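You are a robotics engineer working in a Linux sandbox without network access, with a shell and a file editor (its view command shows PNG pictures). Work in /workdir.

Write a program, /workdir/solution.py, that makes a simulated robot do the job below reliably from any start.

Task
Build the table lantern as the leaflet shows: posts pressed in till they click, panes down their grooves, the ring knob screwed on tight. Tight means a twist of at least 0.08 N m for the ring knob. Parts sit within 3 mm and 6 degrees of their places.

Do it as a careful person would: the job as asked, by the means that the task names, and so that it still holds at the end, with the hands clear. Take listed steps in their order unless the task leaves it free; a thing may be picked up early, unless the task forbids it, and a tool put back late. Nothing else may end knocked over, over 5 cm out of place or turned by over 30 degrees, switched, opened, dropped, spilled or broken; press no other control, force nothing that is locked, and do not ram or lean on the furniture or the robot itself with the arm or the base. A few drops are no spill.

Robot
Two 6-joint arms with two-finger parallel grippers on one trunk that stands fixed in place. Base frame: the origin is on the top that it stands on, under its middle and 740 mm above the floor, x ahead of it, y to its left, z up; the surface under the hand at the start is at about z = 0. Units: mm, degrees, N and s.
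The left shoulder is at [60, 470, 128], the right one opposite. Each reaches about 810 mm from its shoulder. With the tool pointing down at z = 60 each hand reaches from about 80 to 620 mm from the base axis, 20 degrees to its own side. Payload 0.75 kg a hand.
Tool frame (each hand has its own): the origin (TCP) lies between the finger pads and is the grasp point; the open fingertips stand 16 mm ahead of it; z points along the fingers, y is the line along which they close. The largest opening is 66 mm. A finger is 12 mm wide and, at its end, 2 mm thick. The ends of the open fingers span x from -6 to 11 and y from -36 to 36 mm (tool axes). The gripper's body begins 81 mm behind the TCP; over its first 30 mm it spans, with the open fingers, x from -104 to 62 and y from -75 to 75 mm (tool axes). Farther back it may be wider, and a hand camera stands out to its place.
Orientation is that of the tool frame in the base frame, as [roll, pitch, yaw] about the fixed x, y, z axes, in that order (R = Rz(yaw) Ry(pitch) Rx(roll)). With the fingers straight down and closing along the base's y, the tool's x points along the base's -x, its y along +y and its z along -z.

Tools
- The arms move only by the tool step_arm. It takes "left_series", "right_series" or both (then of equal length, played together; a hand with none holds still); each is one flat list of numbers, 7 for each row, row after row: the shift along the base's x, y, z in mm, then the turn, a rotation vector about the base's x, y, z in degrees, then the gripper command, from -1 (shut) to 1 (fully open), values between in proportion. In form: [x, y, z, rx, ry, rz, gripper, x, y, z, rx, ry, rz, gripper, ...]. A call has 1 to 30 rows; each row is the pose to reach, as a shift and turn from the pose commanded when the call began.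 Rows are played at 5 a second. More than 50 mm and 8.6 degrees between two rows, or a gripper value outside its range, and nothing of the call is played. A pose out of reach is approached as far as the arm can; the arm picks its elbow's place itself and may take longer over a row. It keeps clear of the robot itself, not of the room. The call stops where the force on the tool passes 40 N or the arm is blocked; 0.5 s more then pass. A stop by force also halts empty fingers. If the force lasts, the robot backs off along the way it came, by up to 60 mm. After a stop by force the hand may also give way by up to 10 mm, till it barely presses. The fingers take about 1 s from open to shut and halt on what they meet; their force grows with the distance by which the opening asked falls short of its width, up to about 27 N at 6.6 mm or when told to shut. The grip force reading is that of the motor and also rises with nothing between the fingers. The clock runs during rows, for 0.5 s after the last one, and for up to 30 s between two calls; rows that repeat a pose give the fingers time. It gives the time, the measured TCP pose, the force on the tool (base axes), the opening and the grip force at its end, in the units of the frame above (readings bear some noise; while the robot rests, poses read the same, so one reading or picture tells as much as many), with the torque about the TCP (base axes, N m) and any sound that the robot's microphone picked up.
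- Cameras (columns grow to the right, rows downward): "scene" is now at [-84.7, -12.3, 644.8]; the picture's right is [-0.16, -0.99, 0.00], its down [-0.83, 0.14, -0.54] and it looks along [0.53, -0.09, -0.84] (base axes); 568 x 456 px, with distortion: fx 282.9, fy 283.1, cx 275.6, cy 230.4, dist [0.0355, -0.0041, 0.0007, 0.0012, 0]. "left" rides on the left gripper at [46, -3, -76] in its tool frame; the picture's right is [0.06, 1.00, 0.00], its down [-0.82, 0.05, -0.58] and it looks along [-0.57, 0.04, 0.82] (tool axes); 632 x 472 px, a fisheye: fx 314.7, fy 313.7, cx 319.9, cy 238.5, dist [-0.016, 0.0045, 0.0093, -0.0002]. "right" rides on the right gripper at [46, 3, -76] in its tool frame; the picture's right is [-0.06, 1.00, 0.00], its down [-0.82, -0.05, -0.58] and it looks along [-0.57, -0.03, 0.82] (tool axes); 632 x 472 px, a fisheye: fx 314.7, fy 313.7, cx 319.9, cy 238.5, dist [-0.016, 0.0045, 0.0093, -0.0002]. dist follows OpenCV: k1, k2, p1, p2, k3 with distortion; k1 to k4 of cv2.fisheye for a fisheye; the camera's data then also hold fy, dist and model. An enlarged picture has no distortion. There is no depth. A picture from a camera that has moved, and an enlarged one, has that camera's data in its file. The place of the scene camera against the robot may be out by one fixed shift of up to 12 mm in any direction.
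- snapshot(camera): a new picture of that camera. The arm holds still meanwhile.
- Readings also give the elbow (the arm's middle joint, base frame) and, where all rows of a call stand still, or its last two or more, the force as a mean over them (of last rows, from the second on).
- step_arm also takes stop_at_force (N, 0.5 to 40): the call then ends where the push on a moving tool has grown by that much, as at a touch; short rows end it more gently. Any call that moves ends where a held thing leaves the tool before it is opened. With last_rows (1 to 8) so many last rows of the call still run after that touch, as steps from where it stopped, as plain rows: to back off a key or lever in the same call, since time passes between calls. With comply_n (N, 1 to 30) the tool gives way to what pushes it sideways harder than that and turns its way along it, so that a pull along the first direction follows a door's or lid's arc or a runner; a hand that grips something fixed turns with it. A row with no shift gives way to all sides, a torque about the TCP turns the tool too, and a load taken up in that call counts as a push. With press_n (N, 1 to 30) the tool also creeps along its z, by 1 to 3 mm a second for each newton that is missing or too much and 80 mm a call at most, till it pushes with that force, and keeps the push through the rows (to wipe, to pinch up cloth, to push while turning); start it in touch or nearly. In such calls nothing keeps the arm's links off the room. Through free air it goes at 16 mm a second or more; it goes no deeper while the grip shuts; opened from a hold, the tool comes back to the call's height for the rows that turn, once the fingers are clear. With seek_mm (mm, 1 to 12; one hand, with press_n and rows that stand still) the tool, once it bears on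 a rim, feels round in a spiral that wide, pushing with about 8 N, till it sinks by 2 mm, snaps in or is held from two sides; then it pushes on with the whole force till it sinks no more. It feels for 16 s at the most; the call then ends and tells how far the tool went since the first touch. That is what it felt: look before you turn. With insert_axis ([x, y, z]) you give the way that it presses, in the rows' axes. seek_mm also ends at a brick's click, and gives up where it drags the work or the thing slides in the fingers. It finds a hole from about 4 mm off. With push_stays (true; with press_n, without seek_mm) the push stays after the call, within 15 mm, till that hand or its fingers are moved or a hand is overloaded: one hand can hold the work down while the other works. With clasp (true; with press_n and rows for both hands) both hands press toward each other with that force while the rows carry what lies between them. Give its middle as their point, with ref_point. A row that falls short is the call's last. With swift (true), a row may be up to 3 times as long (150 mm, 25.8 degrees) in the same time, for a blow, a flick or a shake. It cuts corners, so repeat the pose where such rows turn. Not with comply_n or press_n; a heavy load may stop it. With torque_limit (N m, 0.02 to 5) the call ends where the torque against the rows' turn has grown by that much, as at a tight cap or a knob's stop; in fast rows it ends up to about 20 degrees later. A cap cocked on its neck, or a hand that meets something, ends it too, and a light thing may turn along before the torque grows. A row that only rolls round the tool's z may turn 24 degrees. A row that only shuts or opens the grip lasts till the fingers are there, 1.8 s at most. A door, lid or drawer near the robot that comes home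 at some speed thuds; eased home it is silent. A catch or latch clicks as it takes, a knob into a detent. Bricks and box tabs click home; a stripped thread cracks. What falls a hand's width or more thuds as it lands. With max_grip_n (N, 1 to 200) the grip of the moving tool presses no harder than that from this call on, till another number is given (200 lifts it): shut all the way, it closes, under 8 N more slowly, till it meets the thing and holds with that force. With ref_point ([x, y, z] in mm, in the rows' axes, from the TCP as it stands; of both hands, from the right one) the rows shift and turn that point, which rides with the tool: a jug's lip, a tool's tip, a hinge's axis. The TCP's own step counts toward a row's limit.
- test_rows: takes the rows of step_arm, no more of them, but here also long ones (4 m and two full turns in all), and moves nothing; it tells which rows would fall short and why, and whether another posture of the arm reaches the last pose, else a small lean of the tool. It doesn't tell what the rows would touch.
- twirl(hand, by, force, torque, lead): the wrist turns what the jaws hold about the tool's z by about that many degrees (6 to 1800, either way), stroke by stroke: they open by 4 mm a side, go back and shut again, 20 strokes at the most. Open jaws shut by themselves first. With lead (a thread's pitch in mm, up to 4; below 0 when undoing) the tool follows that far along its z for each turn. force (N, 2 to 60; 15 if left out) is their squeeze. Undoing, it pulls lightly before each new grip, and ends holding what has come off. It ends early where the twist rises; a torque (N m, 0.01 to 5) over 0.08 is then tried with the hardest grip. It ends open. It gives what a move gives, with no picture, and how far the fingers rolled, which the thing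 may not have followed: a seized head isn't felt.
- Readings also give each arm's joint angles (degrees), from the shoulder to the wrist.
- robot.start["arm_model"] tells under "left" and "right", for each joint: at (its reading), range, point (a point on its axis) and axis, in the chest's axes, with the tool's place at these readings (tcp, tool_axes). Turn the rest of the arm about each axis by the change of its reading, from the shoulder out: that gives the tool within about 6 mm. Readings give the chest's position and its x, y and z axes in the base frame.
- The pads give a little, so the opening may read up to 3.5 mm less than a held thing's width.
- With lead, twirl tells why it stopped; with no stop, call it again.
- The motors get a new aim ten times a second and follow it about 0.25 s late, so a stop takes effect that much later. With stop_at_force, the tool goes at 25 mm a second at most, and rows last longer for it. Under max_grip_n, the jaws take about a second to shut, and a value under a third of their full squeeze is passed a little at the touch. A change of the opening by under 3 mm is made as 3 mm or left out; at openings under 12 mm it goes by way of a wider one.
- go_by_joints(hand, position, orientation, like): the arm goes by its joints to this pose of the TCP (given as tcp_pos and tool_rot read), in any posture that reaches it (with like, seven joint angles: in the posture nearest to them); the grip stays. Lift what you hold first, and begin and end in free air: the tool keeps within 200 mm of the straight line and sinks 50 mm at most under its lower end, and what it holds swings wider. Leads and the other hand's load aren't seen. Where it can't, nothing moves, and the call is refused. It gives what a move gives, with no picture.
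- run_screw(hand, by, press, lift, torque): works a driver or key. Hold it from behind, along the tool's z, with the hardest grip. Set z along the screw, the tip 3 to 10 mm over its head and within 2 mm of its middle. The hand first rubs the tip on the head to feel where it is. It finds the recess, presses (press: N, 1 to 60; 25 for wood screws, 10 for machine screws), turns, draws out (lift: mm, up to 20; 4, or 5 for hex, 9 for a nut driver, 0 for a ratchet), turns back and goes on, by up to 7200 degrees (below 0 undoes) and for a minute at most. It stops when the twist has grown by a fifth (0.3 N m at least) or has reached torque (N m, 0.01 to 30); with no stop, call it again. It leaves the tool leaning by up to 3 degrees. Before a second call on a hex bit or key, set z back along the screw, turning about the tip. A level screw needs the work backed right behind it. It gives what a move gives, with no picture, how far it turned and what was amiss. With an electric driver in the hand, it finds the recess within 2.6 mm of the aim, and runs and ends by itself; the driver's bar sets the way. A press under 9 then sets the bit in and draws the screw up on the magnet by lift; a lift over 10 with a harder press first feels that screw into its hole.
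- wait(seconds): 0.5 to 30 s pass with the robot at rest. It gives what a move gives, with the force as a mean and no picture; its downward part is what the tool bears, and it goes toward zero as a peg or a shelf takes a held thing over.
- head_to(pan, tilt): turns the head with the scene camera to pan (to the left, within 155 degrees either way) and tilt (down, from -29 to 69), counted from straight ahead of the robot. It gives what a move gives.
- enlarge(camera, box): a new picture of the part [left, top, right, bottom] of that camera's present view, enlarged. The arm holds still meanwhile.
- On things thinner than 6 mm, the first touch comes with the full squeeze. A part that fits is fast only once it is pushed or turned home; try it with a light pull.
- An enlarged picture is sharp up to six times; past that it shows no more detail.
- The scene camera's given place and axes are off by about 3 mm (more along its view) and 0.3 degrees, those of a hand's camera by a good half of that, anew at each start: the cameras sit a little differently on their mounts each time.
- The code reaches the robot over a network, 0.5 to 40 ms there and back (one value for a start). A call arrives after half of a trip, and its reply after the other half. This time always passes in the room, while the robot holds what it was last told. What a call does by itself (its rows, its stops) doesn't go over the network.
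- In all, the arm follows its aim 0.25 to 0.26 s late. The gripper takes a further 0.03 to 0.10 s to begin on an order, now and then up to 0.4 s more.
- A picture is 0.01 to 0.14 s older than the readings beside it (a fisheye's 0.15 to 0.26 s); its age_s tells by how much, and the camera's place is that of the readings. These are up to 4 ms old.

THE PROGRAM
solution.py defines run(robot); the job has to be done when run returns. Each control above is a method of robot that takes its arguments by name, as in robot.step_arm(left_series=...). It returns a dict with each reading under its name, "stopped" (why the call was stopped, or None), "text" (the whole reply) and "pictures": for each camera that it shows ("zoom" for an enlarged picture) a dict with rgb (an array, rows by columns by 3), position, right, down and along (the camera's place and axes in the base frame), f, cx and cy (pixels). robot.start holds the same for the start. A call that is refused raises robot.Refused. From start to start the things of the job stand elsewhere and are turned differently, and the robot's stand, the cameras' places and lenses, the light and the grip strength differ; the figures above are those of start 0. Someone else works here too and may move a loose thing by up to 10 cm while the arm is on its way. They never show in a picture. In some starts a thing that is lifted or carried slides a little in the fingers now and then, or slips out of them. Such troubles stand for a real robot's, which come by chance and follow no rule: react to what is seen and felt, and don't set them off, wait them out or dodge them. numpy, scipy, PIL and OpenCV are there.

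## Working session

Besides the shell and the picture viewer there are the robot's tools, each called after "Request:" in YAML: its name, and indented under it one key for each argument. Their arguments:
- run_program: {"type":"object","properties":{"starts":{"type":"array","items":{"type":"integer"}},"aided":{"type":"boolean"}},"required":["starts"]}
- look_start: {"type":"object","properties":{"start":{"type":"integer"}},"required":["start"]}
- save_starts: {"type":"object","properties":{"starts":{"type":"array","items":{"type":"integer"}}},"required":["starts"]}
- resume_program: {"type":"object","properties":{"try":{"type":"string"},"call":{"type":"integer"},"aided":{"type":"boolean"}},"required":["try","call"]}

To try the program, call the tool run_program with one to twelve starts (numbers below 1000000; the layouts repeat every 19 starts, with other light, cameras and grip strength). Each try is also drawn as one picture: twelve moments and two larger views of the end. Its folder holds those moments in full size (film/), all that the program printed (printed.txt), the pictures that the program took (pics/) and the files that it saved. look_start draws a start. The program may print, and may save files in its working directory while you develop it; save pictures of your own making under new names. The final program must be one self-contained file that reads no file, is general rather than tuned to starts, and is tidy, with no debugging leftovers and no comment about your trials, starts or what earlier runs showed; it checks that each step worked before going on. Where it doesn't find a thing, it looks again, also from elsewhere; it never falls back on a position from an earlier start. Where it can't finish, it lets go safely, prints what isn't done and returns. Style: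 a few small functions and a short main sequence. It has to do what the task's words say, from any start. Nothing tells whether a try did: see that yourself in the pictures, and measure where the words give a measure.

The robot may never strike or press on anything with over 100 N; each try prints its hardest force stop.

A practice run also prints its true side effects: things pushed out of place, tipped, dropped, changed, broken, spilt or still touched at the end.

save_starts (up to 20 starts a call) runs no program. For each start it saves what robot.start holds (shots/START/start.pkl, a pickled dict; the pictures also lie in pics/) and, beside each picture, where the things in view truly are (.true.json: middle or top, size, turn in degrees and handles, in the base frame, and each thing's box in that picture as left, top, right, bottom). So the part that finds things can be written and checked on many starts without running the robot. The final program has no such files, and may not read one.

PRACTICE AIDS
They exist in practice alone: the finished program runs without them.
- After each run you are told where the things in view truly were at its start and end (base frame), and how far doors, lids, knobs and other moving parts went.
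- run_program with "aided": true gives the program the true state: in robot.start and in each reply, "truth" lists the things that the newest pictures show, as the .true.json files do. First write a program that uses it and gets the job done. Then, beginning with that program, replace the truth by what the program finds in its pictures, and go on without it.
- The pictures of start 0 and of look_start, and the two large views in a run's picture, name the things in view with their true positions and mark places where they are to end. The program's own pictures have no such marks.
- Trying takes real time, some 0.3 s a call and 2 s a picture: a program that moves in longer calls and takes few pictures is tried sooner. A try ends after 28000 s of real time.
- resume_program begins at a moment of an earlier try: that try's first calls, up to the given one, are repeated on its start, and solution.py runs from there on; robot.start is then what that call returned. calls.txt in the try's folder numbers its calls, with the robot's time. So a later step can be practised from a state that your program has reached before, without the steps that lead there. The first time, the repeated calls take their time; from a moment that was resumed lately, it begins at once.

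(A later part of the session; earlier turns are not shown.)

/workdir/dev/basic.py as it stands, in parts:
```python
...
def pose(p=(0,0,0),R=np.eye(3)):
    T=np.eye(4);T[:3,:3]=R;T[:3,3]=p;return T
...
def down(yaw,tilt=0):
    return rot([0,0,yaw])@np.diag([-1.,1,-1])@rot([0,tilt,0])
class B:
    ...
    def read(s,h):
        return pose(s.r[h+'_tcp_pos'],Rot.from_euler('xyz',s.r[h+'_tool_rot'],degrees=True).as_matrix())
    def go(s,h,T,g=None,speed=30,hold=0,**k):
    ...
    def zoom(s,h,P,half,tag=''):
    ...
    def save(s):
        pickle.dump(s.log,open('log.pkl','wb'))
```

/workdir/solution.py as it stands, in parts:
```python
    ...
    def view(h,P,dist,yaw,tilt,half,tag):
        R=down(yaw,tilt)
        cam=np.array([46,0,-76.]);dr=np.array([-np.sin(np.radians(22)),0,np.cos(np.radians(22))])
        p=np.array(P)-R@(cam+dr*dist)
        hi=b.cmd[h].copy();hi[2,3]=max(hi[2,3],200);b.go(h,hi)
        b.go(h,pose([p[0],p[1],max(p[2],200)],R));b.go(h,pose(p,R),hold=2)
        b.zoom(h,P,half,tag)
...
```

View /tmp/m.png

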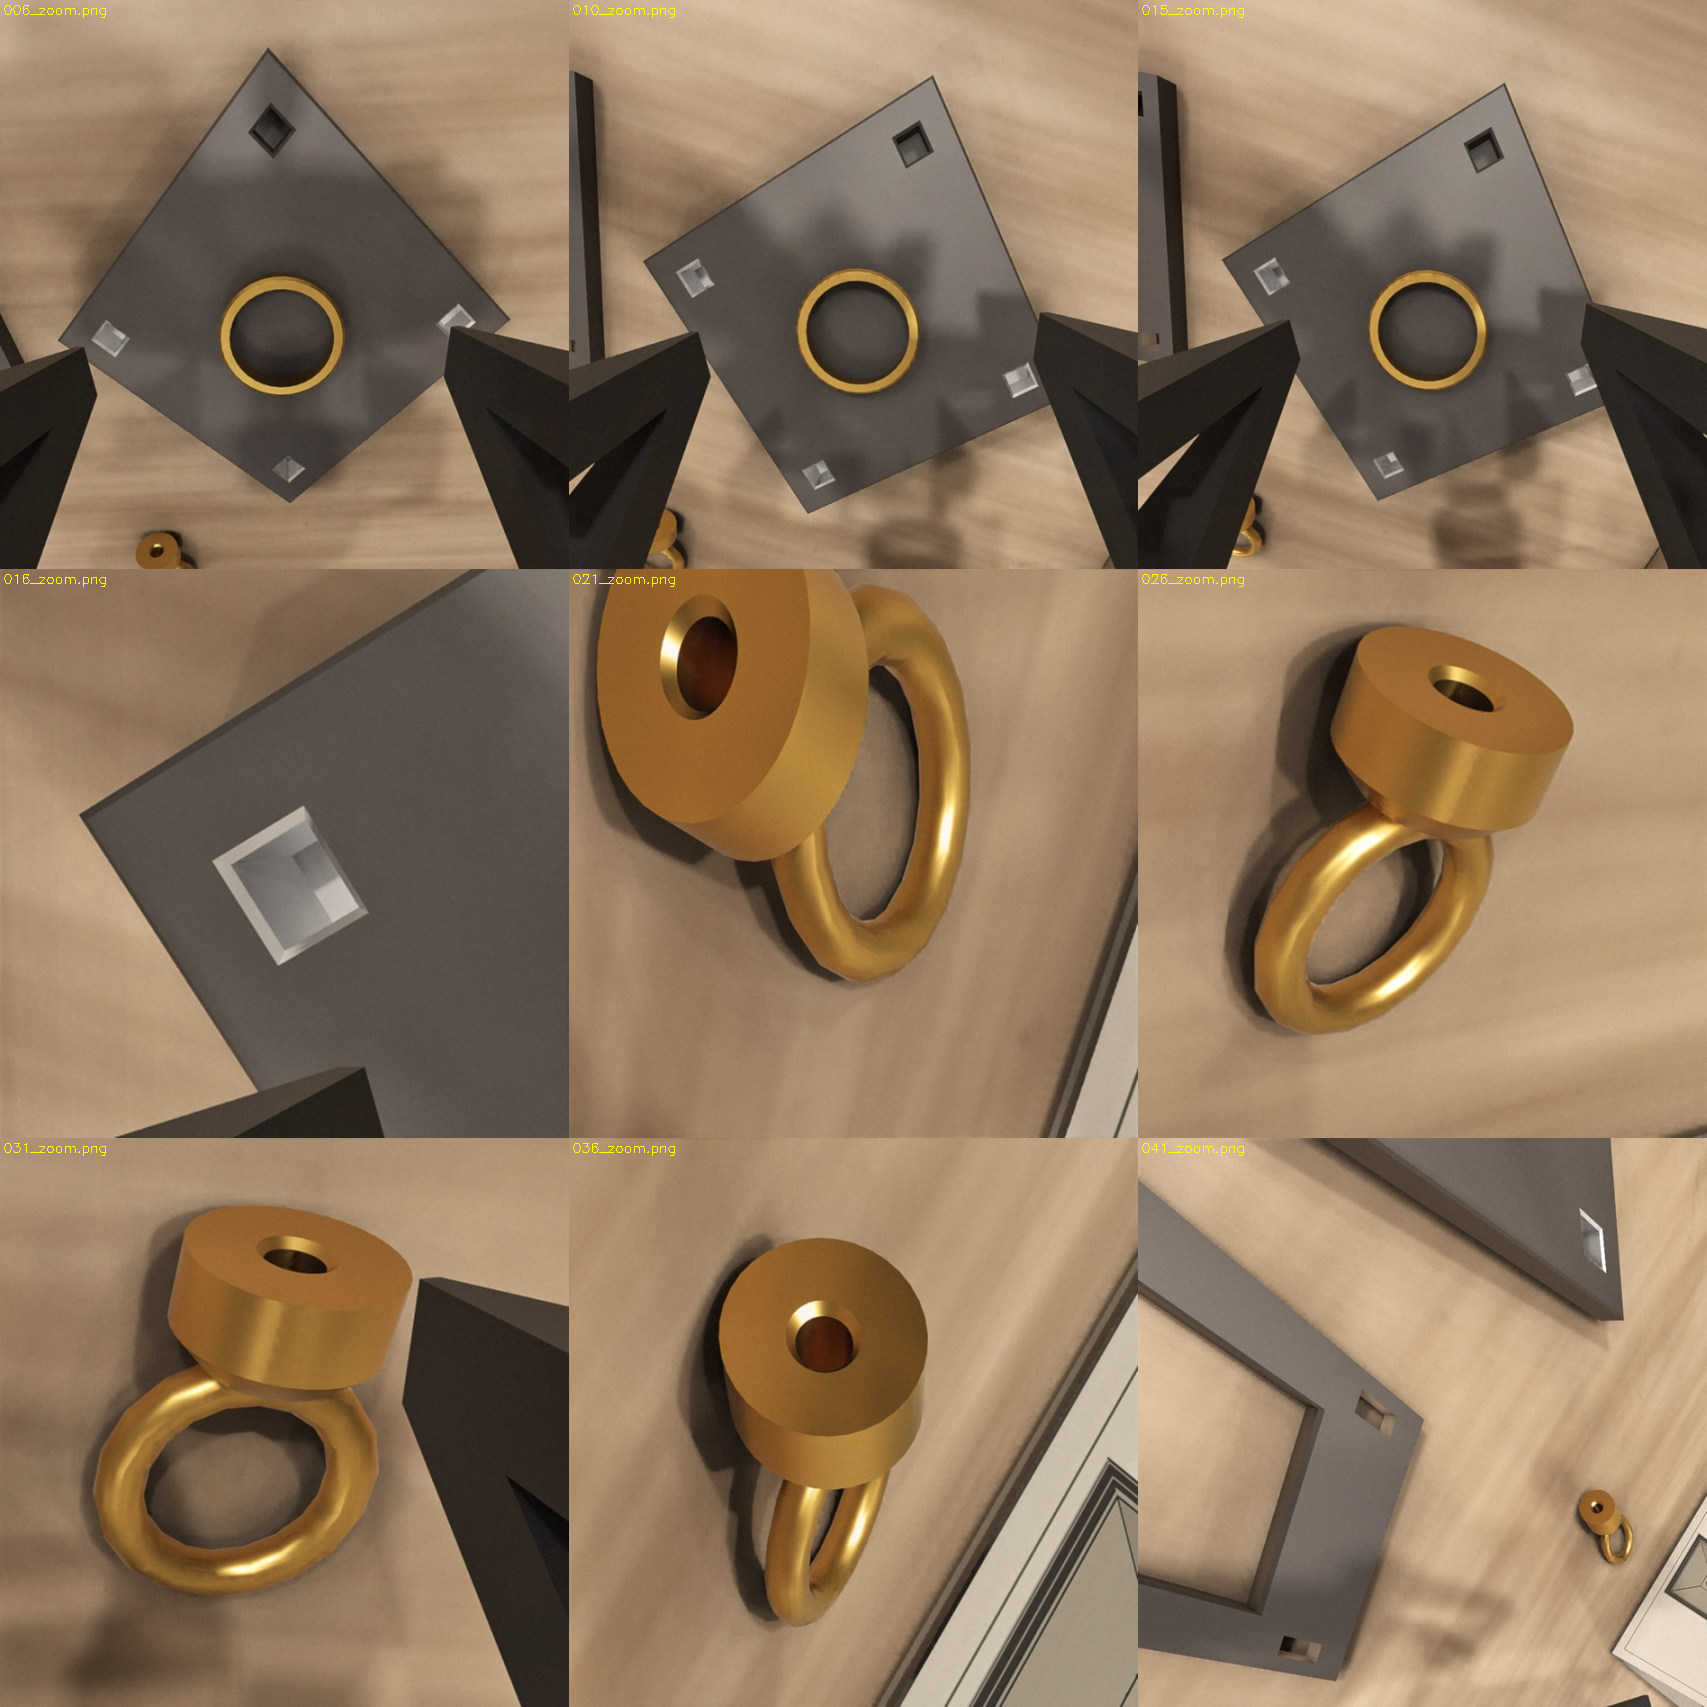

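View /tmp/m2.png

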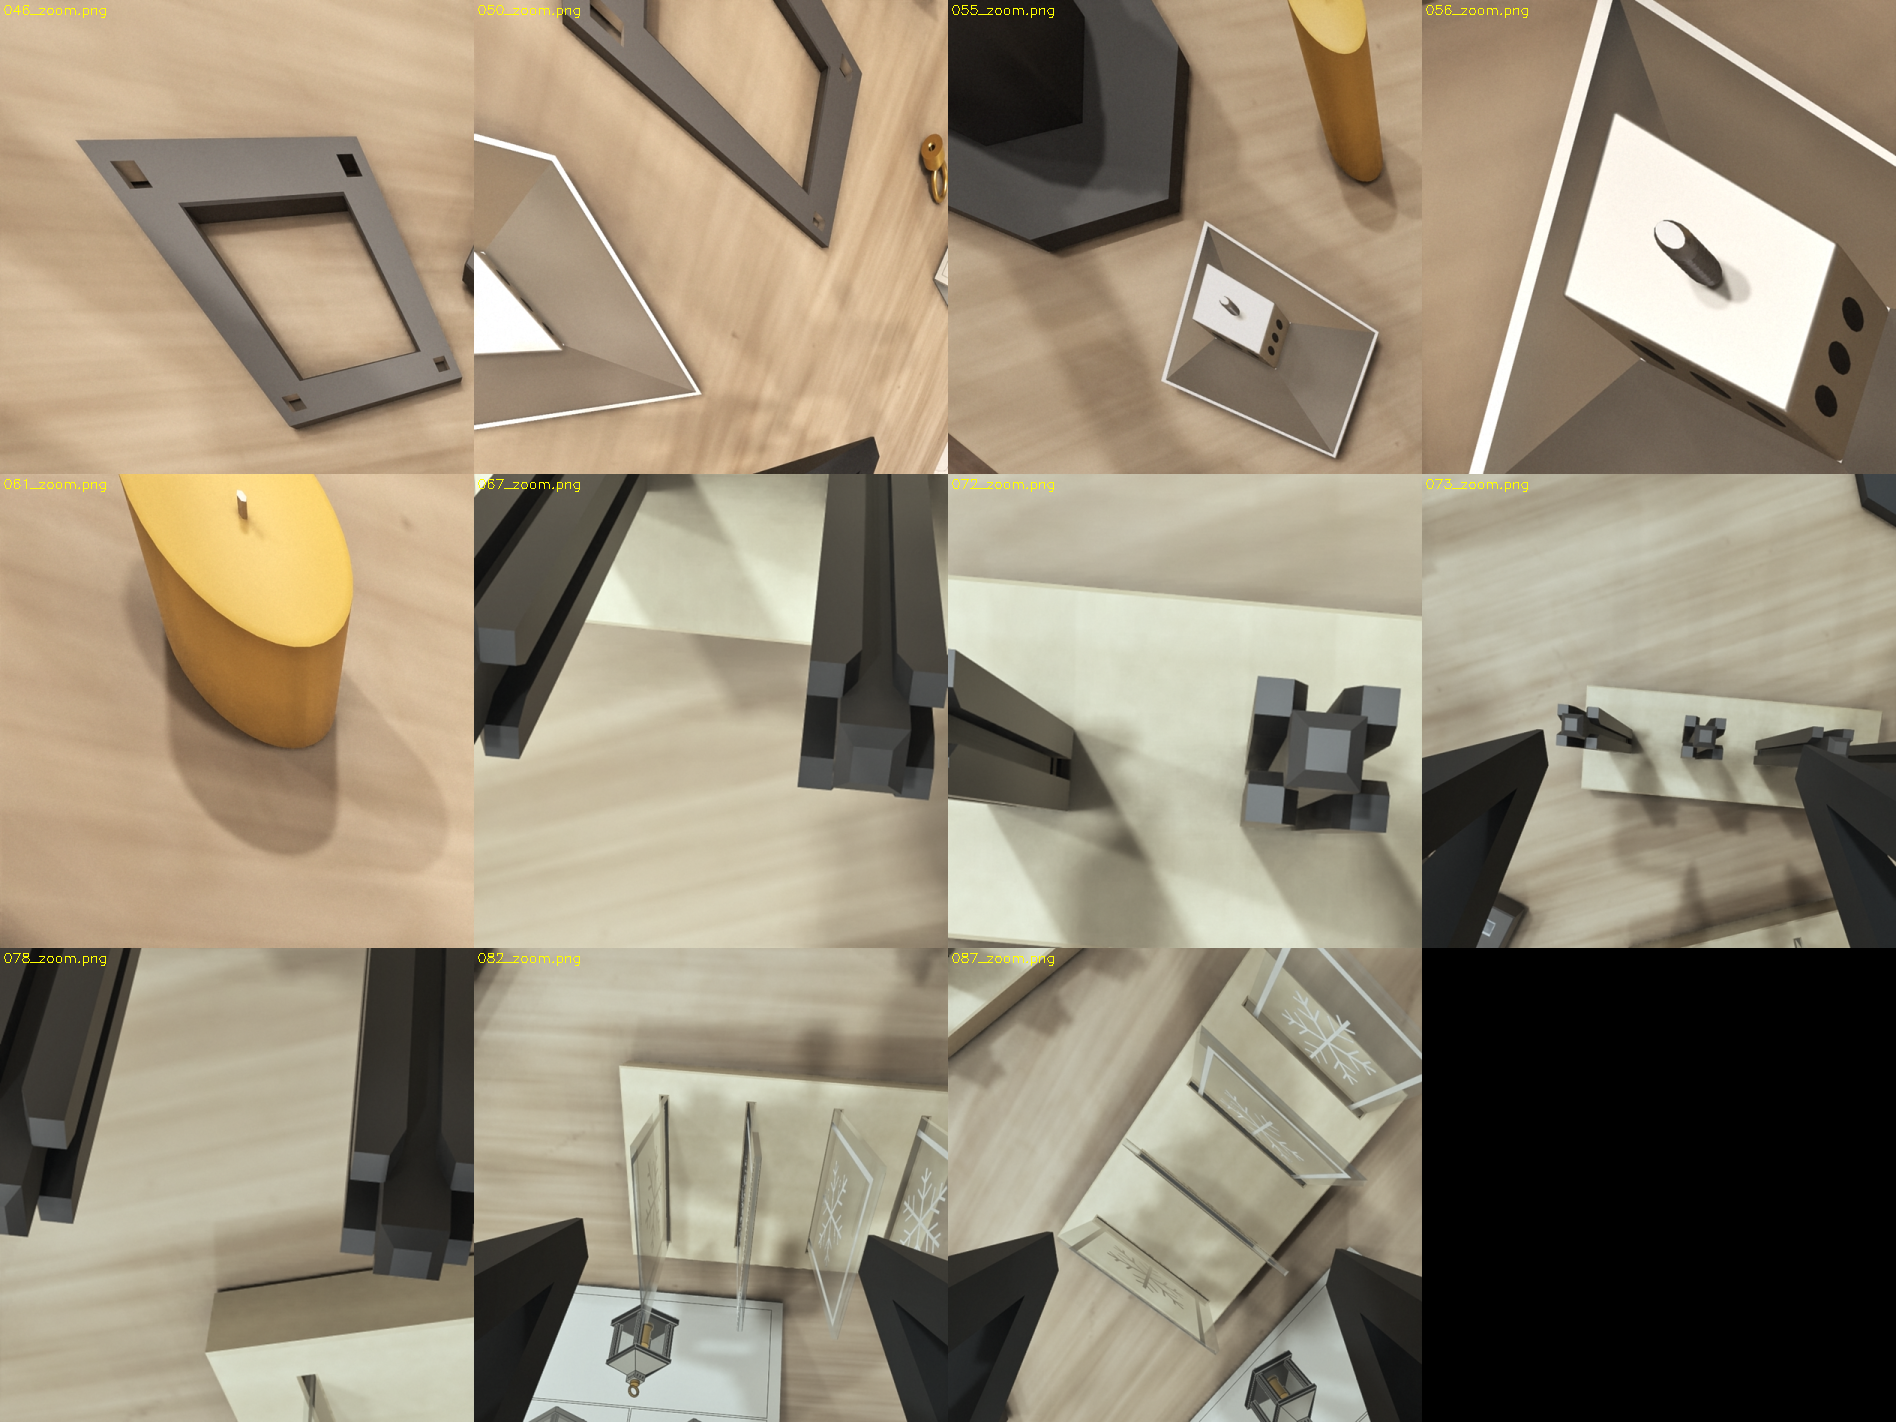

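```bash
cd /workdir; cat > src/a_geo.py <<'E'
import itertools

import cv2
import numpy as np
from scipy.spatial import ConvexHull
from scipy.spatial.transform import Rotation

inv, norm = np.linalg.inv, np.linalg.norm


# ---------------------------------------------------------------- poses (4 x 4, mm and degrees)

def shift(x=0.0, y=0.0, z=0.0):
    T = np.eye(4)
    T[:3, 3] = x, y, z
    return T


def turn(x=0.0, y=0.0, z=0.0):
    T = np.eye(4)
    T[:3, :3] = Rotation.from_rotvec([x, y, z], degrees=True).as_matrix()
    return T


def pose_of(twist):
    return shift(*twist[:3]) @ turn(*twist[3:])


def twist_of(T):
    return np.r_[T[:3, 3], Rotation.from_matrix(T[:3, :3]).as_rotvec(degrees=True)]


def apply(T, points):
    return np.asarray(points, float) @ T[:3, :3].T + T[:3, 3]


def yaw_of(T):
    return np.degrees(np.arctan2(T[1, 0], T[0, 0]))


def carry(T):
    """The 6 x 6 matrix that turns a small twist in frame T into one in T's parent frame."""
    A = np.kron(np.eye(2), T[:3, :3])
    A[:3, 3:] = np.radians(np.cross(T[:3, 3], T[:3, :3].T).T)
    return A


def spread(mm, degrees):
    """Covariance of a twist with these standard deviations."""
    return np.diag(np.r_[np.broadcast_to(mm, 3), np.broadcast_to(degrees, 3)] ** 2.0)

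E
cat > src/c_vision.py <<'E'

# ---------------------------------------------------------------- fitting shapes to pictures

BINS = 12


class View:
    """An undistorted picture, its camera's pose and, by direction, the edge nearest to each pixel."""

    def __init__(self, picture, pose):
        self.pose, self.rgb = pose, picture['rgb']
        self.f, self.centre = picture['f'], np.array([picture['cx'], picture['cy']])
        self.size = np.array(self.rgb.shape[1::-1])
        place, angle = find_edges(self.rgb)
        self.edges = np.vstack([place, [[1e4, 1e4]]]).astype(np.float32)
        self.nearest = np.full((BINS, *self.rgb.shape[:2]), -1, np.int32)
        pixel = np.clip(np.rint(place).astype(int), 0, self.size - 1)
        for b in range(BINS):
            chosen = np.flatnonzero(np.abs((angle - b * 180 / BINS + 90) % 180 - 90) < 17)
            if len(chosen):
                index = np.full(self.rgb.shape[:2], -1, np.int32)
                index[pixel[chosen, 1], pixel[chosen, 0]] = chosen
                _, label = cv2.distanceTransformWithLabels((index < 0).astype(np.uint8), cv2.DIST_L2, 5,
                                                           labelType=cv2.DIST_LABEL_PIXEL)
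                self.nearest[b] = index[index >= 0][label - 1]

    def pixels(self, in_camera):
        return self.f * in_camera[..., :2] / np.maximum(in_camera[..., 2:], 1.0) + self.centre

    def project(self, points):
        return self.pixels(apply(inv(self.pose), points))

    def inside(self, pixels, margin=4):
        return ((pixels > margin) & (pixels < self.size - 1 - margin)).all(-1)

    def to_edge(self, pixels, normals):
        """The way from each pixel to the nearest edge that runs across its normal."""
        b = np.rint(np.arctan2(normals[..., 1], normals[..., 0]) * (BINS / np.pi)).astype(int) % BINS
        at = np.clip(pixels + 0.5, 0, self.size - 1).astype(int)
        return self.edges[self.nearest[b, at[..., 1], at[..., 0]]] - pixels


def find_edges(rgb):
    """Sub-pixel places of a picture's colour edges and the directions of their normals."""
    smooth = cv2.GaussianBlur(np.log(rgb.astype(np.float32) + 25), (0, 0), 1.0)
    gx, gy = (cv2.Scharr(smooth, -1, *d, scale=1 / 32) for d in ((1, 0), (0, 1)))
    xx, xy, yy = ((a * b).mean(2) for a, b in ((gx, gx), (gx, gy), (gy, gy)))
    strength = np.sqrt((xx + yy + np.hypot(xx - yy, 2 * xy)) / 2)
    xx, xy, yy = (cv2.GaussianBlur(m, (0, 0), 1.2) for m in (xx, xy, yy))
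    angle = np.arctan2(2 * xy, xx - yy) / 2
    u, v = np.meshgrid(*(np.arange(n, dtype=np.float32) for n in rgb.shape[1::-1]))
    nu, nv = np.cos(angle), np.sin(angle)
    before, after = (cv2.remap(strength, u + s * nu, v + s * nv, cv2.INTER_LINEAR,
                               borderMode=cv2.BORDER_REPLICATE) for s in (-1, 1))
    clear = np.hypot(xx - yy, 2 * xy) > 0.7 * (xx + yy)
    on = (strength > before) & (strength >= after) & clear & (strength > max(0.012, 3 * np.median(strength)))
    step = (after - before)[on] / (2 * (2 * strength - before - after)[on])
    return np.c_[u[on] + step * nu[on], v[on] + step * nv[on]], np.degrees(angle[on])


def visible(view, shape, T, others=(), most=500):
    """Edge points and their directions, in the shape's frame, that the view shows of it at pose T."""
    eye = (inv(T) @ view.pose)[:3, 3]
    sight = shape.points - eye
    facing = np.einsum('nij,nj->ni', shape.faces, sight) < 0
    keep = ~shape.round | (facing[:, 0] != facing[:, 1])
    keep &= norm(np.cross(shape.along, sight), axis=1) > 0.1 * norm(sight, axis=1)
    keep &= view.inside(view.project(apply(T, shape.points))) & (apply(inv(view.pose) @ T, shape.points)[:, 2] > 20)
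    index = np.flatnonzero(keep)
    for other, place in ((shape, T), *others):
        into = inv(place) @ T
        index = index[~other.hides(apply(into, eye), apply(into, shape.points[index]))]
    cell = (view.project(apply(T, shape.points[index])) // 4).astype(int)
    index = index[np.sort(np.unique(cell @ [1, 4096], return_index=True)[1])]
    index = index[np.linspace(0, len(index) - 1, min(most, len(index))).astype(int)]
    return shape.points[index], shape.along[index]


def misfit(view, samples, poses, slopes=True):
    """For each pose and edge point: the distance to the picture's edge, its part along the normal,
    and how that part changes with a twist of the shape."""
    points, along = (s.astype(np.float32) for s in samples)
    M = (inv(view.pose) @ poses).astype(np.float32)
    back = M[:, :3, :3].transpose(0, 2, 1)
    p, d = points @ back + M[:, None, :3, 3], along @ back
    depth = np.maximum(p[..., 2:], 1.0)
    ray = p[..., :2] / depth
    normal = (d[..., :2] - ray * d[..., 2:])[..., ::-1] * np.float32([-1, 1])
    normal /= np.hypot(normal[..., :1], normal[..., 1:]) + 1e-9
    way = view.to_edge(view.f * ray + view.centre.astype(np.float32), normal)
    across = (way * normal).sum(-1)
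    distance = np.maximum(np.abs(across), np.hypot(way[..., 0], way[..., 1]) - 1.5)
    if not slopes:
        return distance
    pull = (np.concatenate([normal, -(normal * ray).sum(-1, keepdims=True)], -1) * (view.f / depth)) @ M[:, :3, :3]
    return distance, across, np.concatenate([pull, np.radians(np.cross(points, pull))], -1)


def poses_of(T, twists):
    P = np.tile(np.eye(4), (len(twists), 1, 1))
    P[:, :3, :3] = Rotation.from_rotvec(twists[:, 3:], degrees=True).as_matrix()
    P[:, :3, 3] = twists[:, :3]
    return T @ P


def descend(views, samples, T, prior, twists, reaches):
    """Draws each of the twists of T to the edges within ever shorter reach (pixels)."""
    for reach in reaches:
        parts = [misfit(v, s, poses_of(T, twists)) for v, s in zip(views, samples)]
        distance, across, slope = (np.concatenate(x, 1).astype(float) for x in zip(*parts))
        weight = 1 / (1 + (distance / reach) ** 2) ** 2
        pull = (slope * weight[..., None]).transpose(0, 2, 1) / (reach ** 2 * max(1, distance.shape[1] / 150))
        sureness = pull @ slope
        twists = twists + np.linalg.solve(sureness + prior, pull @ across[..., None] - prior @ twists[..., None])[..., 0]
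    return twists, np.exp(-(distance / reach) ** 2 / 2).mean(1), sureness


class Fit:
    """A shape's pose, the share of its edges that were found there, and the pose's inverse covariance."""

    def __init__(self, pose, score=0.0, sureness=np.zeros((6, 6))):
        self.pose, self.score, self.sureness = pose, score, sureness


def fit(views, shape, T, cov, others=(), tries=2500):
    """Finds the shape's pose near T; cov is the covariance of T's error as a twist in the shape's frame."""
    def sample(pose, most):
        return [visible(v, shape, pose, others, most) for v in views]

    samples = sample(T, 200)
    if sum(len(s[0]) for s in samples) < 15:
        return Fit(T)
    prior = inv(cov)
    slope = np.concatenate([misfit(v, s, T[None])[2][0] for v, s in zip(views, samples)])
    blur = np.sqrt(np.mean((slope @ cov * slope).sum(1)))
    reach = np.clip(blur / 4, 2, 14)
    twists = np.random.default_rng(0).multivariate_normal(np.zeros(6), cov, tries, method='cholesky')
    distance = np.hstack([misfit(v, (s[0][::2], s[1][::2]), poses_of(T, twists), False) for v, s in zip(views, samples)])
    twists = np.vstack([np.zeros(6), twists[np.argsort(-np.exp(-(distance / reach) ** 2 / 2).mean(1))[:60]]])
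    twists, score, _ = descend(views, samples, T, prior, twists, np.geomspace(1.5 * reach, 1.5, 9))
    for count in (40, 20):
        best = twists[np.argmax(score - 0.004 * (twists @ prior * twists).sum(1))]
        samples = sample(T @ pose_of(best), 500)
        if sum(len(s[0]) for s in samples) < 15:
            return Fit(T)
        sureness = descend(views, samples, T, prior, best[None], [4.0])[2][0]
        twists = np.random.default_rng(1).multivariate_normal(best, inv(sureness / 30 + prior), count, method='cholesky')
        twists, score, sureness = descend(views, samples, T, prior, np.vstack([best, twists]), [3, 2, 1.5, 1, 1, 1])
    i = np.argmax(score - 0.004 * (twists @ prior * twists).sum(1))
    return Fit(T @ pose_of(twists[i]), score[i], sureness[i])

E
cat > src/b_shapes.py <<'E'

# ---------------------------------------------------------------- shapes of the parts

class Shape:
    """Convex solids, which hide what is behind them, and points along the edges that pictures show."""

    def __init__(self):
        self.solids = []
        self.points, self.along = np.zeros((0, 3)), np.zeros((0, 3))
        self.faces, self.round = np.zeros((0, 2, 3)), np.zeros(0, bool)

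    def edge(self, a, b, faces=np.zeros((2, 3)), is_round=False):
        n = int(np.ceil(norm(b - a) / 1.5))
        self.points = np.vstack([self.points, a + np.outer((np.arange(n) + 0.5) / n, b - a)])
        self.along = np.vstack([self.along, np.tile((b - a) / norm(b - a), (n, 1))])
        self.faces = np.concatenate([self.faces, np.tile(faces, (n, 1, 1))])
        self.round = np.r_[self.round, [is_round] * n]

    def outline(self, corners):
        for a, b in zip(corners, np.roll(corners, 1, 0)):
            self.edge(a, b)
        return self

    def solid(self, *rings, edges=True):
        hull = ConvexHull(np.vstack(rings))
        self.solids.append(np.unique(hull.equations.round(6), axis=0))
        for i, neighbours in enumerate(hull.neighbors if edges else ()):
            for j in neighbours[neighbours > i]:
                faces = hull.equations[[i, j], :3]
                if faces[0] @ faces[1] < 0.99999:
                    ends = hull.points[np.intersect1d(hull.simplices[i], hull.simplices[j])]
                    self.edge(*ends, faces, faces[0] @ faces[1] > 0.9)
        return self

    def add(self, other, T=np.eye(4)):
        self.solids += [planes @ inv(T) for planes in other.solids]
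        self.points = np.vstack([self.points, apply(T, other.points)])
        self.along = np.vstack([self.along, other.along @ T[:3, :3].T])
        self.faces = np.concatenate([self.faces, other.faces @ T[:3, :3].T])
        self.round = np.r_[self.round, other.round]
        return self

    def hides(self, eye, points):
        hidden = np.zeros(len(points), bool)
        for planes in self.solids:
            rate = (points - eye) @ planes[:, :3].T
            cross = -(planes[:, :3] @ eye + planes[:, 3] + 0.08) / np.where(rate == 0, 1e-12, rate)
            hidden |= np.where(rate < 0, cross, 0).max(1) < np.where(rate >= 0, cross, 1).min(1).clip(max=1)
        return hidden


def square(half, z, x=0.0, y=0.0):
    """Corners of a level square, or of a rectangle if half is a pair."""
    return np.c_[np.array([[1, 1], [-1, 1], [-1, -1], [1, -1]]) * half + [x, y], [z] * 4].astype(float)


def circle(radius, z, sides=48):
    a = np.arange(sides) * 2 * np.pi / sides
    return np.c_[radius * np.cos(a), radius * np.sin(a), [z] * sides]

E
cat > dev/dims.py <<'E'
import sys,pickle; sys.path.insert(0,'/workdir/dev')
for f in ('a_geo','b_shapes','c_vision'): exec(open(f'/workdir/src/{f}.py').read())
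np.set_printoptions(precision=2,suppress=True,linewidth=170)
def campose(p):
    T=np.eye(4);T[:3,:3]=Rotation.from_matrix(np.array([p['right'],p['down'],p['along']]).T).as_matrix();T[:3,3]=p['position'];return T
def draw(view,shape,T,others=(),sc=1.0,col=(0,255,0),im=None):
    if im is None: im=cv2.resize(((view.rgb/255.)**0.75*255).astype(np.uint8)[:,:,::-1],None,fx=sc,fy=sc,interpolation=cv2.INTER_CUBIC).copy()
    s=visible(view,shape,T,others,3000)
    if len(s[0]):
        d=misfit(view,s,T[None],False)[0]
        for p,e in zip(view.project(apply(T,s[0])),d):
            cv2.circle(im,tuple(np.rint((p+.5)*sc-.5).astype(int)),0 if sc<1.3 else 1,col if e<1.5 else (0,0,255),-1)
    return im
def tile(ims,cols,out):
    h=max(i.shape[0] for i in ims);w=max(i.shape[1] for i in ims);T=[]
    for i in ims:
        t=np.zeros((h,w,3),np.uint8);t[:i.shape[0],:i.shape[1]]=i;T.append(t)
    while len(T)%cols:T.append(T[0]*0)
    cv2.imwrite(out,np.vstack([np.hstack(T[i:i+cols]) for i in range(0,len(T),cols)]))
def backproj(view,px,z):
    d=view.pose[:3,:3]@np.r_[(np.array(px)-view.centre)/view.f,1];o=view.pose[:3,3]
    return o+d*(z-o[2])/d[2]
E
cat > /tmp/a.py <<'E'
exec(open('/workdir/dev/dims.py').read())
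import time
L=pickle.load(open('/workdir/runs/005_start0/log.pkl','rb'))
for l in L:
    if l['h']!='scene':
        R=shift(*l['r'][l['h']+'_tcp_pos']);R[:3,:3]=Rotation.from_euler('xyz',l['r'][l['h']+'_tool_rot'],degrees=True).as_matrix()
        print(l['tag'],twist_of(inv(l['cmd'])@R).round(1),l['r'][l['h']+'_joint angles'])
def base(top=24,s=50):
    S=Shape().solid(square(66,4),square(66,top))
    for x,y,_ in square(s,0): S.outline(square(5.3,top,x,y))
    S.solid(circle(25,top),circle(25,34)).outline(circle(21,34))
    return S
ims=[]
for l in L:
    if l['tag']=='base':
        t=time.time();v=View(l['pic'],campose(l['pic']));t1=time.time()
        T=shift(307,-36,0)@turn(z=-45)
        A=carry(inv(T)@v.pose)
        f=fit([v],base(),T,A@spread(6,3)@A.T)
        print(t1-t,time.time()-t1,f.score,twist_of(inv(T)@f.pose))
        im=draw(v,base(),f.pose)
        ims.append(im)
e=ims[0]*0
v=View(L[0]['pic'],np.eye(4));e[v.edges[:-1,1].astype(int).clip(0,631),v.edges[:-1,0].astype(int).clip(0,631)]=255
tile([ims[0],ims[-1],e],3,'/tmp/m.png')
E
python3 /tmp/a.py
```

```text
base [ 0.4 -0.5 -0.3  0.1 -0.3 -0.1] [64.6, 25.0, 0.0, 68.4, -0.3, 86.7, 64.5]
base [ 24.5  18.7  26.8  -6.3 -15.   25. ] [59.9, 43.6, 0.0, 39.2, 6.8, 110.0, 42.4]
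base [ 34.4  13.6  60.9 -34.6 -29.   61.5] [59.9, 42.9, 0.0, 44.8, 6.3, 105.6, 41.0]
basec [ 34.4  13.6  60.9 -34.6 -29.   61.5] [59.9, 42.9, 0.0, 44.8, 6.3, 105.6, 41.0]
knob [ 15.6 -67.7  -6.6 -34.4 -31.2  61.3] [46.4, 11.2, 0.0, 117.4, -62.4, 23.8, 163.6]
knob [ 67.7   3.8  -4.4 -35.  -30.6  61.4] [19.9, 23.0, 0.0, 99.2, 52.4, 58.7, -24.5]
knob [ 57.5   3.8  44.8 -35.2 -30.2  61.6] [35.3, 38.3, 0.0, 63.9, 10.2, 84.2, 22.9]
knob [ 43.8 -53.2 -21.9 -34.6 -30.7  61.5] [33.9, 10.1, 0.0, 136.9, 165.0, 30.9, -96.2]
frame [-145.1   -4.2  -43.7  -45.3  -29.5   45.3] [36.7, -14.8, 0.0, 132.3, 56.9, 2.6, 17.1]
frame [ -58.7  -87.3 -103.1  -46.2  -27.9   45.7] [24.0, 26.6, 0.0, 63.3, 31.2, 87.8, 30.2]
roof [-131.8   21.9  -74.2  -46.   -29.4   45. ] [-8.0, -37.4, 0.0, 135.2, 45.7, 47.4, 19.2]
roof [ -45.7  -66.7 -131.8  -46.7  -29.1   45.6] [1.1, 10.0, 0.0, 80.6, 26.1, 98.3, 25.2]
roofc [ -45.7  -66.7 -131.8  -46.7  -29.1   45.6] [1.1, 10.0, 0.0, 80.6, 26.1, 98.3, 25.2]
candle [ -51.1 -107.6  -98.7  -46.2  -29.6   45.7] [18.4, -13.7, 0.0, 112.8, 38.1, 80.9, 6.6]
posttop [ 3.   4.9 -4.8  0.2  0.2 -0.3] [57.8, -12.6, 0.0, 107.7, 0.3, 85.1, 37.0]
posttop [ 3.7  1.3 -3.4  0.3 -0.1 -0.3] [46.8, 9.7, 0.0, 87.2, 13.7, 109.8, 27.8]
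post [ 3.7  1.3 -3.4  0.3 -0.1 -0.3] [46.8, 9.7, 0.0, 87.2, 13.7, 109.8, 27.8]
posttop [-2.   1.2 -4.   0.4 -0.1  0.1] [71.4, -24.0, 0.0, 121.4, -16.1, 70.0, 54.1]
pane [ 3.6  1.4  0.9  0.1  0.2 -0. ] [40.0, 11.2, 0.0, 77.8, 0.3, 91.2, 38.0]
pane [ 2.5  0.9 -1.4  1.5 -1.3 -2.7] [39.3, 38.8, 0.0, 33.9, -6.3, 125.2, -20.6]
0.25933837890625 0.21126747131347656 0.7129374672383417 [ 2.48  0.21 -5.11  0.43 -0.73 -0.57]
0.20049643516540527 0.19550848007202148 0.749722491643969 [ 2.39  0.77 -4.58  0.51 -0.72 -0.51]
0.18584609031677246 0.19371914863586426 0.739879003308835 [ 2.5   0.76 -4.51  0.45 -0.92 -0.46]
0.11380863189697266 0.1883082389831543 0.7315361649800182 [ 3.91 -0.17 -3.76 -0.27  0.53  0.41]
```

View /tmp/m.png

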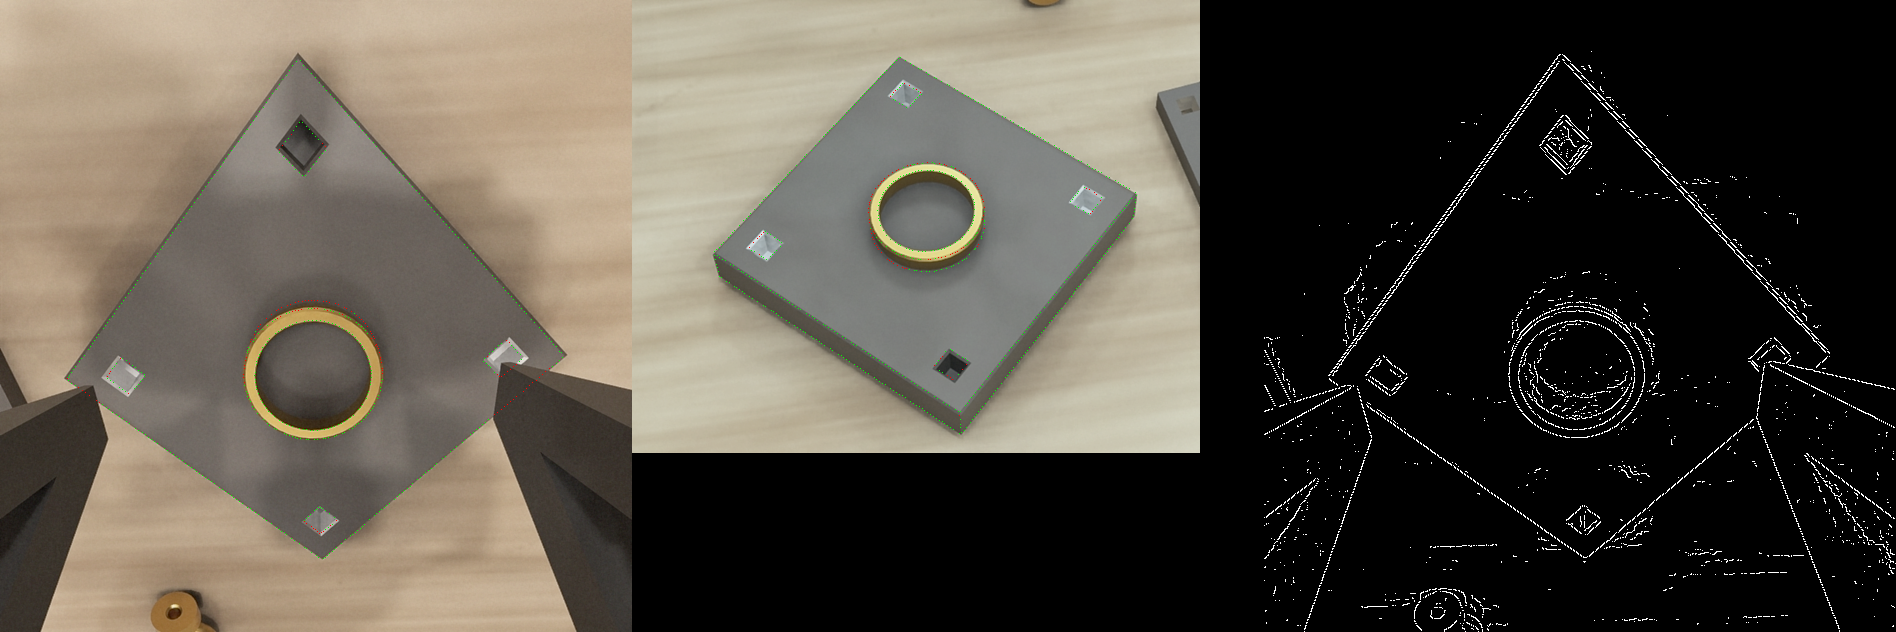

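```bash
cd /workdir; cat > src/d_kin.py <<'E'

# ---------------------------------------------------------------- kinematics

def spins(axis, degrees):
    """Turns about the y (1) or z (2) axis by each of the angles."""
    c, s = np.cos(np.radians(degrees)), np.sin(np.radians(degrees))
    i, j = (axis + 1) % 3, (axis + 2) % 3
    T = np.tile(np.eye(4), (*np.shape(degrees), 1, 1))
    T[..., i, i], T[..., j, j], T[..., j, i], T[..., i, j] = c, c, s, -s
    return T


class Linkage:
    """One arm's joints: waist, shoulder, elbow, forearm roll, wrist pitch and wrist roll."""
    AXES = 2, 1, 1, 2, 1, 2
    USED = [0, 1, 3, 4, 5, 6]

    def __init__(self, model, chest):
        shoulder, elbow, wrist = np.array(model['point'])[[1, 3, 5]]
        mirror = model['axis'][0][2]
        self.signs = np.array([mirror, 1, 1, mirror, 1, mirror])
        self.shoulder = shoulder + chest
        self.upper, self.fore, self.hand = norm(elbow - shoulder), norm(wrist - elbow), norm(model['tcp'] - wrist)
        ahead = (elbow - shoulder) @ np.cross(model['axis'][1], [0, 0, 1])
        self.crank = np.degrees(np.arctan2(ahead, (elbow - shoulder)[2])) - model['at'][1]
        self.low, self.high = np.array(model['range'])[self.USED].T
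        self.links = [shift(*self.shoulder), np.eye(4), shift(*(turn(y=self.crank) @ shift(z=self.upper))[:3, 3]),
                      shift(z=self.fore), np.eye(4), np.eye(4)]

    def frames(self, q):
        """The frame after each joint, and the tool's, for one set of angles or many."""
        T, frames = np.eye(4), []
        for link, axis, angle in zip(self.links, self.AXES, np.moveaxis(q, -1, 0)):
            T = T @ link @ spins(axis, angle)
            frames.append(T)
        return frames + [T @ shift(z=self.hand)]

    def tool(self, q):
        return self.frames(q)[-1]

    def angles(self, T):
        """The angles for one tool pose or many; nan where the arm is too short."""
        x, y, z = np.moveaxis(T[..., :3, 3] - self.hand * T[..., :3, 2] - self.shoulder, -1, 0)
        cosine = (x * x + y * y + z * z - self.upper ** 2 - self.fore ** 2) / (2 * self.upper * self.fore)
        bend = np.arccos(np.where(np.abs(cosine) < 1, cosine, np.nan))
        lean = np.arctan2(np.hypot(x, y), z) - np.arctan2(self.fore * np.sin(bend), self.upper + self.fore * cosine)
        waist, lean, bend = np.degrees([np.arctan2(y, x), lean, bend])
        W = spins(1, -lean - bend) @ spins(2, -waist) @ T
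        wrist = np.degrees([np.arctan2(W[..., 1, 2], W[..., 0, 2]), np.arccos(W[..., 2, 2].clip(-1, 1)),
                            np.arctan2(W[..., 2, 1], -W[..., 2, 0])])
        return np.stack([waist, lean - self.crank, bend + self.crank, *wrist], -1)

    def slopes(self, q):
        """The tool's twist, in its own frame, for one degree of each joint."""
        *frames, tool = self.frames(q)
        return np.array([carry(inv(tool) @ F)[:, 3 + axis] for F, axis in zip(frames, self.AXES)]).T

E
cat > solution.py <<'E'
import sys; sys.path.insert(0,'/workdir/dev')
from basic import *
for f in ('a_geo','d_kin'): exec(open(f'/workdir/src/{f}.py').read())
np.set_printoptions(precision=2,suppress=True,linewidth=170)
def run(robot):
    b=B(robot)
    K={h:Linkage(robot.start['arm_model'][h],np.array([0,0,128.])) for h in b.g}
    for h in K:
        q=np.array(b.r[h+'_joint angles'])[Linkage.USED]*K[h].signs
        print(h,K[h].upper,K[h].fore,K[h].hand,K[h].crank,twist_of(inv(K[h].tool(q))@b.read(h)),K[h].angles(b.read(h))-q)
    def goq(h,q,**k):
        q0=K[h].angles(b.cmd[h]);n=int(np.ceil(np.abs(q-q0).max()/3.5+1e-6))
        for c in range(0,n,28):
            rows=[];C=b.cmd[h]
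            for i in range(c+1,min(n,c+28)+1):
                T=K[h].tool(q0+(q-q0)*i/n)
                rows+=list(T[:3,3]-C[:3,3])+list(twist_of(T@inv(C))[3:])+[1]
            b.r=robot.step_arm(**{h+'_series':[float(x) for x in rows]});b.cmd[h]=T
            if b.r['stopped'] or 'short' in b.r['text']: print(b.r['text'][:300], b.r['text'][-300:])
    # reach limits
    for h in ('left',):
        C=b.cmd[h]
        for e in (40,35,30,25,20,15):
            q=np.array([-60,30,e,0,150-e,-60.]);q[1]=max(30,180-120-e);q[4]=180-q[1]-q[2]
            T=K[h].tool(q)
            print(q,robot.test_rows(**{h+'_series':[float(x) for x in list(T[:3,3]-C[:3,3])+list(twist_of(T@inv(C))[3:])+[1]]})['text'])
        for p in (120,123,125,126):
            q=np.array([-60,25,40,0,p,-60.])
            T=K[h].tool(q)
            print(q,robot.test_rows(**{h+'_series':[float(x) for x in list(T[:3,3]-C[:3,3])+list(twist_of(T@inv(C))[3:])+[1]]})['text'])
    b.go('right',pose([300,-420,280],down(0)))
    P=[t for t in robot.start['truth'] if 'base' in t['name']][0]['centre']
    h='left'
    q0=K[h].angles(pose([P[0]-30,P[1]+20,150],down(-20)))
    print(q0)
    goq(h,q0);b.zoom(h,P,85,'start')
    for j in range(6):
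        st=[0.15,0.25,0.3,0.3,0.3,0.4][j]
        for k in list(range(1,7))+list(range(5,-7,-1))+list(range(-5,1)):
            q=q0.copy();q[j]+=st*k
            goq(h,q);b.zoom(h,P,85,f'j{j}')
    b.save()
E
```

```text
(no output)
```

Request:
run_program:
  starts: [1]
  aided: true

```text
start 1: the program ran to its end; ended at 120 s after 301 calls; force stops 0; side effects: none; picture: runs/006_start1/film.png
truly, at the start (base frame, mm): cast lantern base middle [218.0, 14.0, 17.0], turned -43.0 degrees; snowflake pane middle [320.0, 331.0, 64.0], turned -7.0 degrees; snowflake pane middle [314.0, 282.0, 64.0], turned -7.0 degrees; snowflake pane middle [307.0, 232.0, 64.0], turned -7.0 degrees; snowflake pane middle [301.0, 183.0, 64.0], turned -7.0 degrees; beeswax candle middle [422.0, -267.0, 35.0], turned 101.0 degrees; top frame middle [245.0, -374.0, 6.0], turned 4.0 degrees; lantern roof middle [253.0, -183.0, 38.0], turned -93.0 degrees; corner post middle [165.0, 371.0, 76.0], turned -113.0 degrees; corner post middle [146.0, 325.0, 76.0], turned -113.0 degrees; corner post middle [127.0, 279.0, 76.0], turned -113.0 degrees; corner post middle [107.0, 233.0, 76.0], turned -113.0 degrees; ring knob middle [107.0, -148.0, 8.0], turned 148.0 degrees; pane board middle [310.0, 255.0, 13.0], turned -97.0 degrees; lantern leaflet middle [520.0, 34.0, 133.0], turned -86.0 degrees; post board middle [136.0, 302.0, 11.0], turned -113.0 degrees
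truly, at the end (base frame, mm): cast lantern base middle [218.0, 14.0, 17.0], turned -43.0 degrees; snowflake pane middle [320.0, 331.0, 64.0], turned -7.0 degrees; snowflake pane middle [314.0, 282.0, 64.0], turned -7.0 degrees; snowflake pane middle [307.0, 232.0, 64.0], turned -7.0 degrees; snowflake pane middle [301.0, 183.0, 64.0], turned -7.0 degrees; beeswax candle middle [422.0, -267.0, 35.0], turned 101.0 degrees; top frame middle [245.0, -374.0, 6.0], turned 4.0 degrees; lantern roof middle [253.0, -183.0, 38.0], turned -93.0 degrees; corner post middle [165.0, 371.0, 76.0], turned -113.0 degrees; corner post middle [146.0, 325.0, 76.0], turned -113.0 degrees; corner post middle [127.0, 279.0, 76.0], turned -113.0 degrees; corner post middle [107.0, 233.0, 76.0], turned -113.0 degrees; ring knob middle [107.0, -148.0, 8.0], turned 148.0 degrees; pane board middle [310.0, 255.0, 13.0], turned -97.0 degrees; post board middle [136.0, 302.0, 11.0], turned -113.0 degrees; lantern leaflet middle [520.0, 34.0, 133.0], turned -86.0 degrees
left 305.89573387021926 299.91862229611553 199.7468898381149 11.227982802719033 [-0.5  -0.02 -0.14 -0.05 -0.1  -0.1 ] [ 0.    0.06 -0.11  0.11  0.03 -0.09]
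right 305.83958213416395 300.04487997631287 199.75577588645592 11.225560843739853 [-0.15 -0.13  0.22 -0.01 -0.05 -0.01] [-0.01 -0.05  0.11 -0.03 -0.11 -0.02]
[-60.  30.  40.   0. 110. -60.] every row is in reach
[-60.  30.  35.   0. 115. -60.] every row is in reach
[-60.  30.  30.   0. 120. -60.] every row is in reach
[-60.  35.  25.   0. 120. -60.] every row is in reach
[-60.  40.  20.   0. 120. -60.] every row is in reach
[-60.  45.  15.   0. 120. -60.] every row is in reach
[-60.  25.  40.   0. 120. -60.] every row is in reach
[-60.  25.  40.   0. 123. -60.] every row is in reach
[-60.  25.  40.   0. 125. -60.] every row is in reach
[-60.  25.  40.   0. 126. -60.] every row is in reach
[-73.64  19.71  78.08   0.    82.21 -53.64]
```

```bash
cd /workdir; cat >> dev/dims.py <<'E'
from scipy.spatial import cKDTree
def fitdims(build,par,free,obs,iters=(3,2,1.5,1,1,0.8,0.8),others=None):
    """obs: list of [views, T, cov]"""
    par=dict(par)
    for reach in iters:
        S=build(**par);D=[]
        for k in free:
            S2=build(**{**par,k:par[k]+1e-3});i=cKDTree(np.c_[S2.points,np.abs(S2.along)]).query(np.c_[S.points,np.abs(S.along)])[1]
            d=(S2.points[i]-S.points)/1e-3;d[norm(d,axis=1)>5]=0;D.append(d)
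        tree=cKDTree(S.points)
        n=len(free)+6*len(obs);H=np.zeros((n,n));g=np.zeros(n);sc=[]
        for o,(views,T,cov) in enumerate(obs):
            for v in views:
                s=visible(v,S,T,others(o,v) if others else (),1500)
                if not len(s[0]): continue
                d,a,J=(x[0].astype(float) for x in misfit(v,s,T[None]));idx=tree.query(s[0])[1]
                A=np.zeros((len(d),n));A[:,len(free)+6*o:len(free)+6*o+6]=J
                for k in range(len(free)):A[:,k]=(J[:,:3]*D[k][idx]).sum(1)
                w=1/(1+(d/reach)**2)**2;H+=A.T*w@A;g+=A.T*w@a;sc.append(np.exp(-d**2/2).mean())
            sl=slice(len(free)+6*o,len(free)+6*o+6);H[sl,sl]+=inv(cov)
        H[:len(free),:len(free)]+=np.eye(len(free))*1
        x=np.linalg.solve(H,g)
        for k,dx in zip(free,x):par[k]+=dx
        for o,ob in enumerate(obs):ob[1]=ob[1]@pose_of(x[len(free)+6*o:len(free)+6*o+6])
    sd=np.sqrt(np.diag(inv(H)))
    print({k:f'{par[k]:.2f}+-{s:.2f}' for k,s in zip(free,sd)},np.round(sc,2))
    return par
E
cat > /tmp/a.py <<'E'
exec(open('/workdir/dev/dims.py').read())
def base(top=24,s=50,bot=4,h=66,ch=0.6,so=5.3,si=4.2,ro=25,ri=21,rt=34,rc=0.5):
    S=Shape().solid(square(h,bot),square(h,top-ch),square(h-ch,top))
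    for x,y,_ in square(s,0): S.outline(square(so,top,x,y)).outline(square(si,top+0.0,x,y)) if 0 else S.outline(square(so,top,x,y))
    S.solid(circle(ro,top),circle(ro,rt-rc),circle(ro-rc,rt)).outline(circle(ri,rt))
    return S
obs=[]
for run,T,sel in (('005_start0',shift(307,-36,0)@turn(z=-45),lambda i,l:l['tag'] in('base',)),('006_start1',shift(218,14,0)@turn(z=-43),lambda i,l:i in(0,))):
  L=pickle.load(open(f'/workdir/runs/{run}/log.pkl','rb'))
  for i,l in enumerate(L):
    if sel(i,l):
        v=View(l['pic'],campose(l['pic']))
        A=carry(inv(T)@v.pose)
        f=fit([v],base(),T,A@spread(6,3)@A.T);obs.append([[v],f.pose,spread(10,10)]);print(twist_of(inv(T)@f.pose))
        if run[2]=='5' and i==2: obs[-1][0].append(View(L[3]['pic'],campose(L[3]['pic'])))
import json
p=json.load(open('/workdir/runs/003_start0/pics/009_zoom.json'));p['rgb']=cv2.imread('/workdir/runs/003_start0/pics/009_zoom.png')[:,:,::-1];v=View(p,campose(p))
obs.append([[v],fit([v],base(),shift(307,-36,0)@turn(z=-45),spread(6,1)).pose,spread(10,10)])
par=dict(top=24,s=50,bot=4,h=66,ch=0.6,so=5.3,ro=25,ri=21,rt=34,rc=0.5)
par=fitdims(base,par,['top','s','bot','ch','so','ro','ri','rc'],obs)
par=fitdims(base,par,['top','s','bot','ch','so','ro','ri','rc'],obs)
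tile([draw(o[0][-1],base(**par),o[1],sc=1.0) for o in (obs[2],obs[4],obs[5])],3,'/tmp/m.png')
E
python3 /tmp/a.py
```

```text
[ 2.6   0.21 -4.84  0.52 -1.16 -0.55]
[ 2.57  0.5  -4.48  0.15 -1.58 -0.44]
[ 2.48  0.74 -3.79  0.36 -0.84 -0.51]
[ 3.35 -0.66 -2.42  0.2   0.17  0.45]
[  3.63 -10.61  -3.47   0.34  -2.38   0.02]
{'top': '24.29+-0.08', 's': '50.27+-0.02', 'bot': '2.16+-0.15', 'ch': '-0.09+-0.06', 'so': '5.38+-0.02', 'ro': '24.42+-0.02', 'ri': '20.85+-0.02', 'rc': '0.01+-0.04'} [0.88 0.85 0.83 0.7  0.9  0.81 0.91]
{'top': '24.43+-0.06', 's': '50.56+-0.03', 'bot': '2.22+-0.16', 'ch': '-0.00+-0.02', 'so': '5.67+-0.02', 'ro': '24.41+-0.04', 'ri': '20.85+-0.02', 'rc': '-0.01+-0.04'} [0.87 0.86 0.83 0.77 0.93 0.85 0.94]
```

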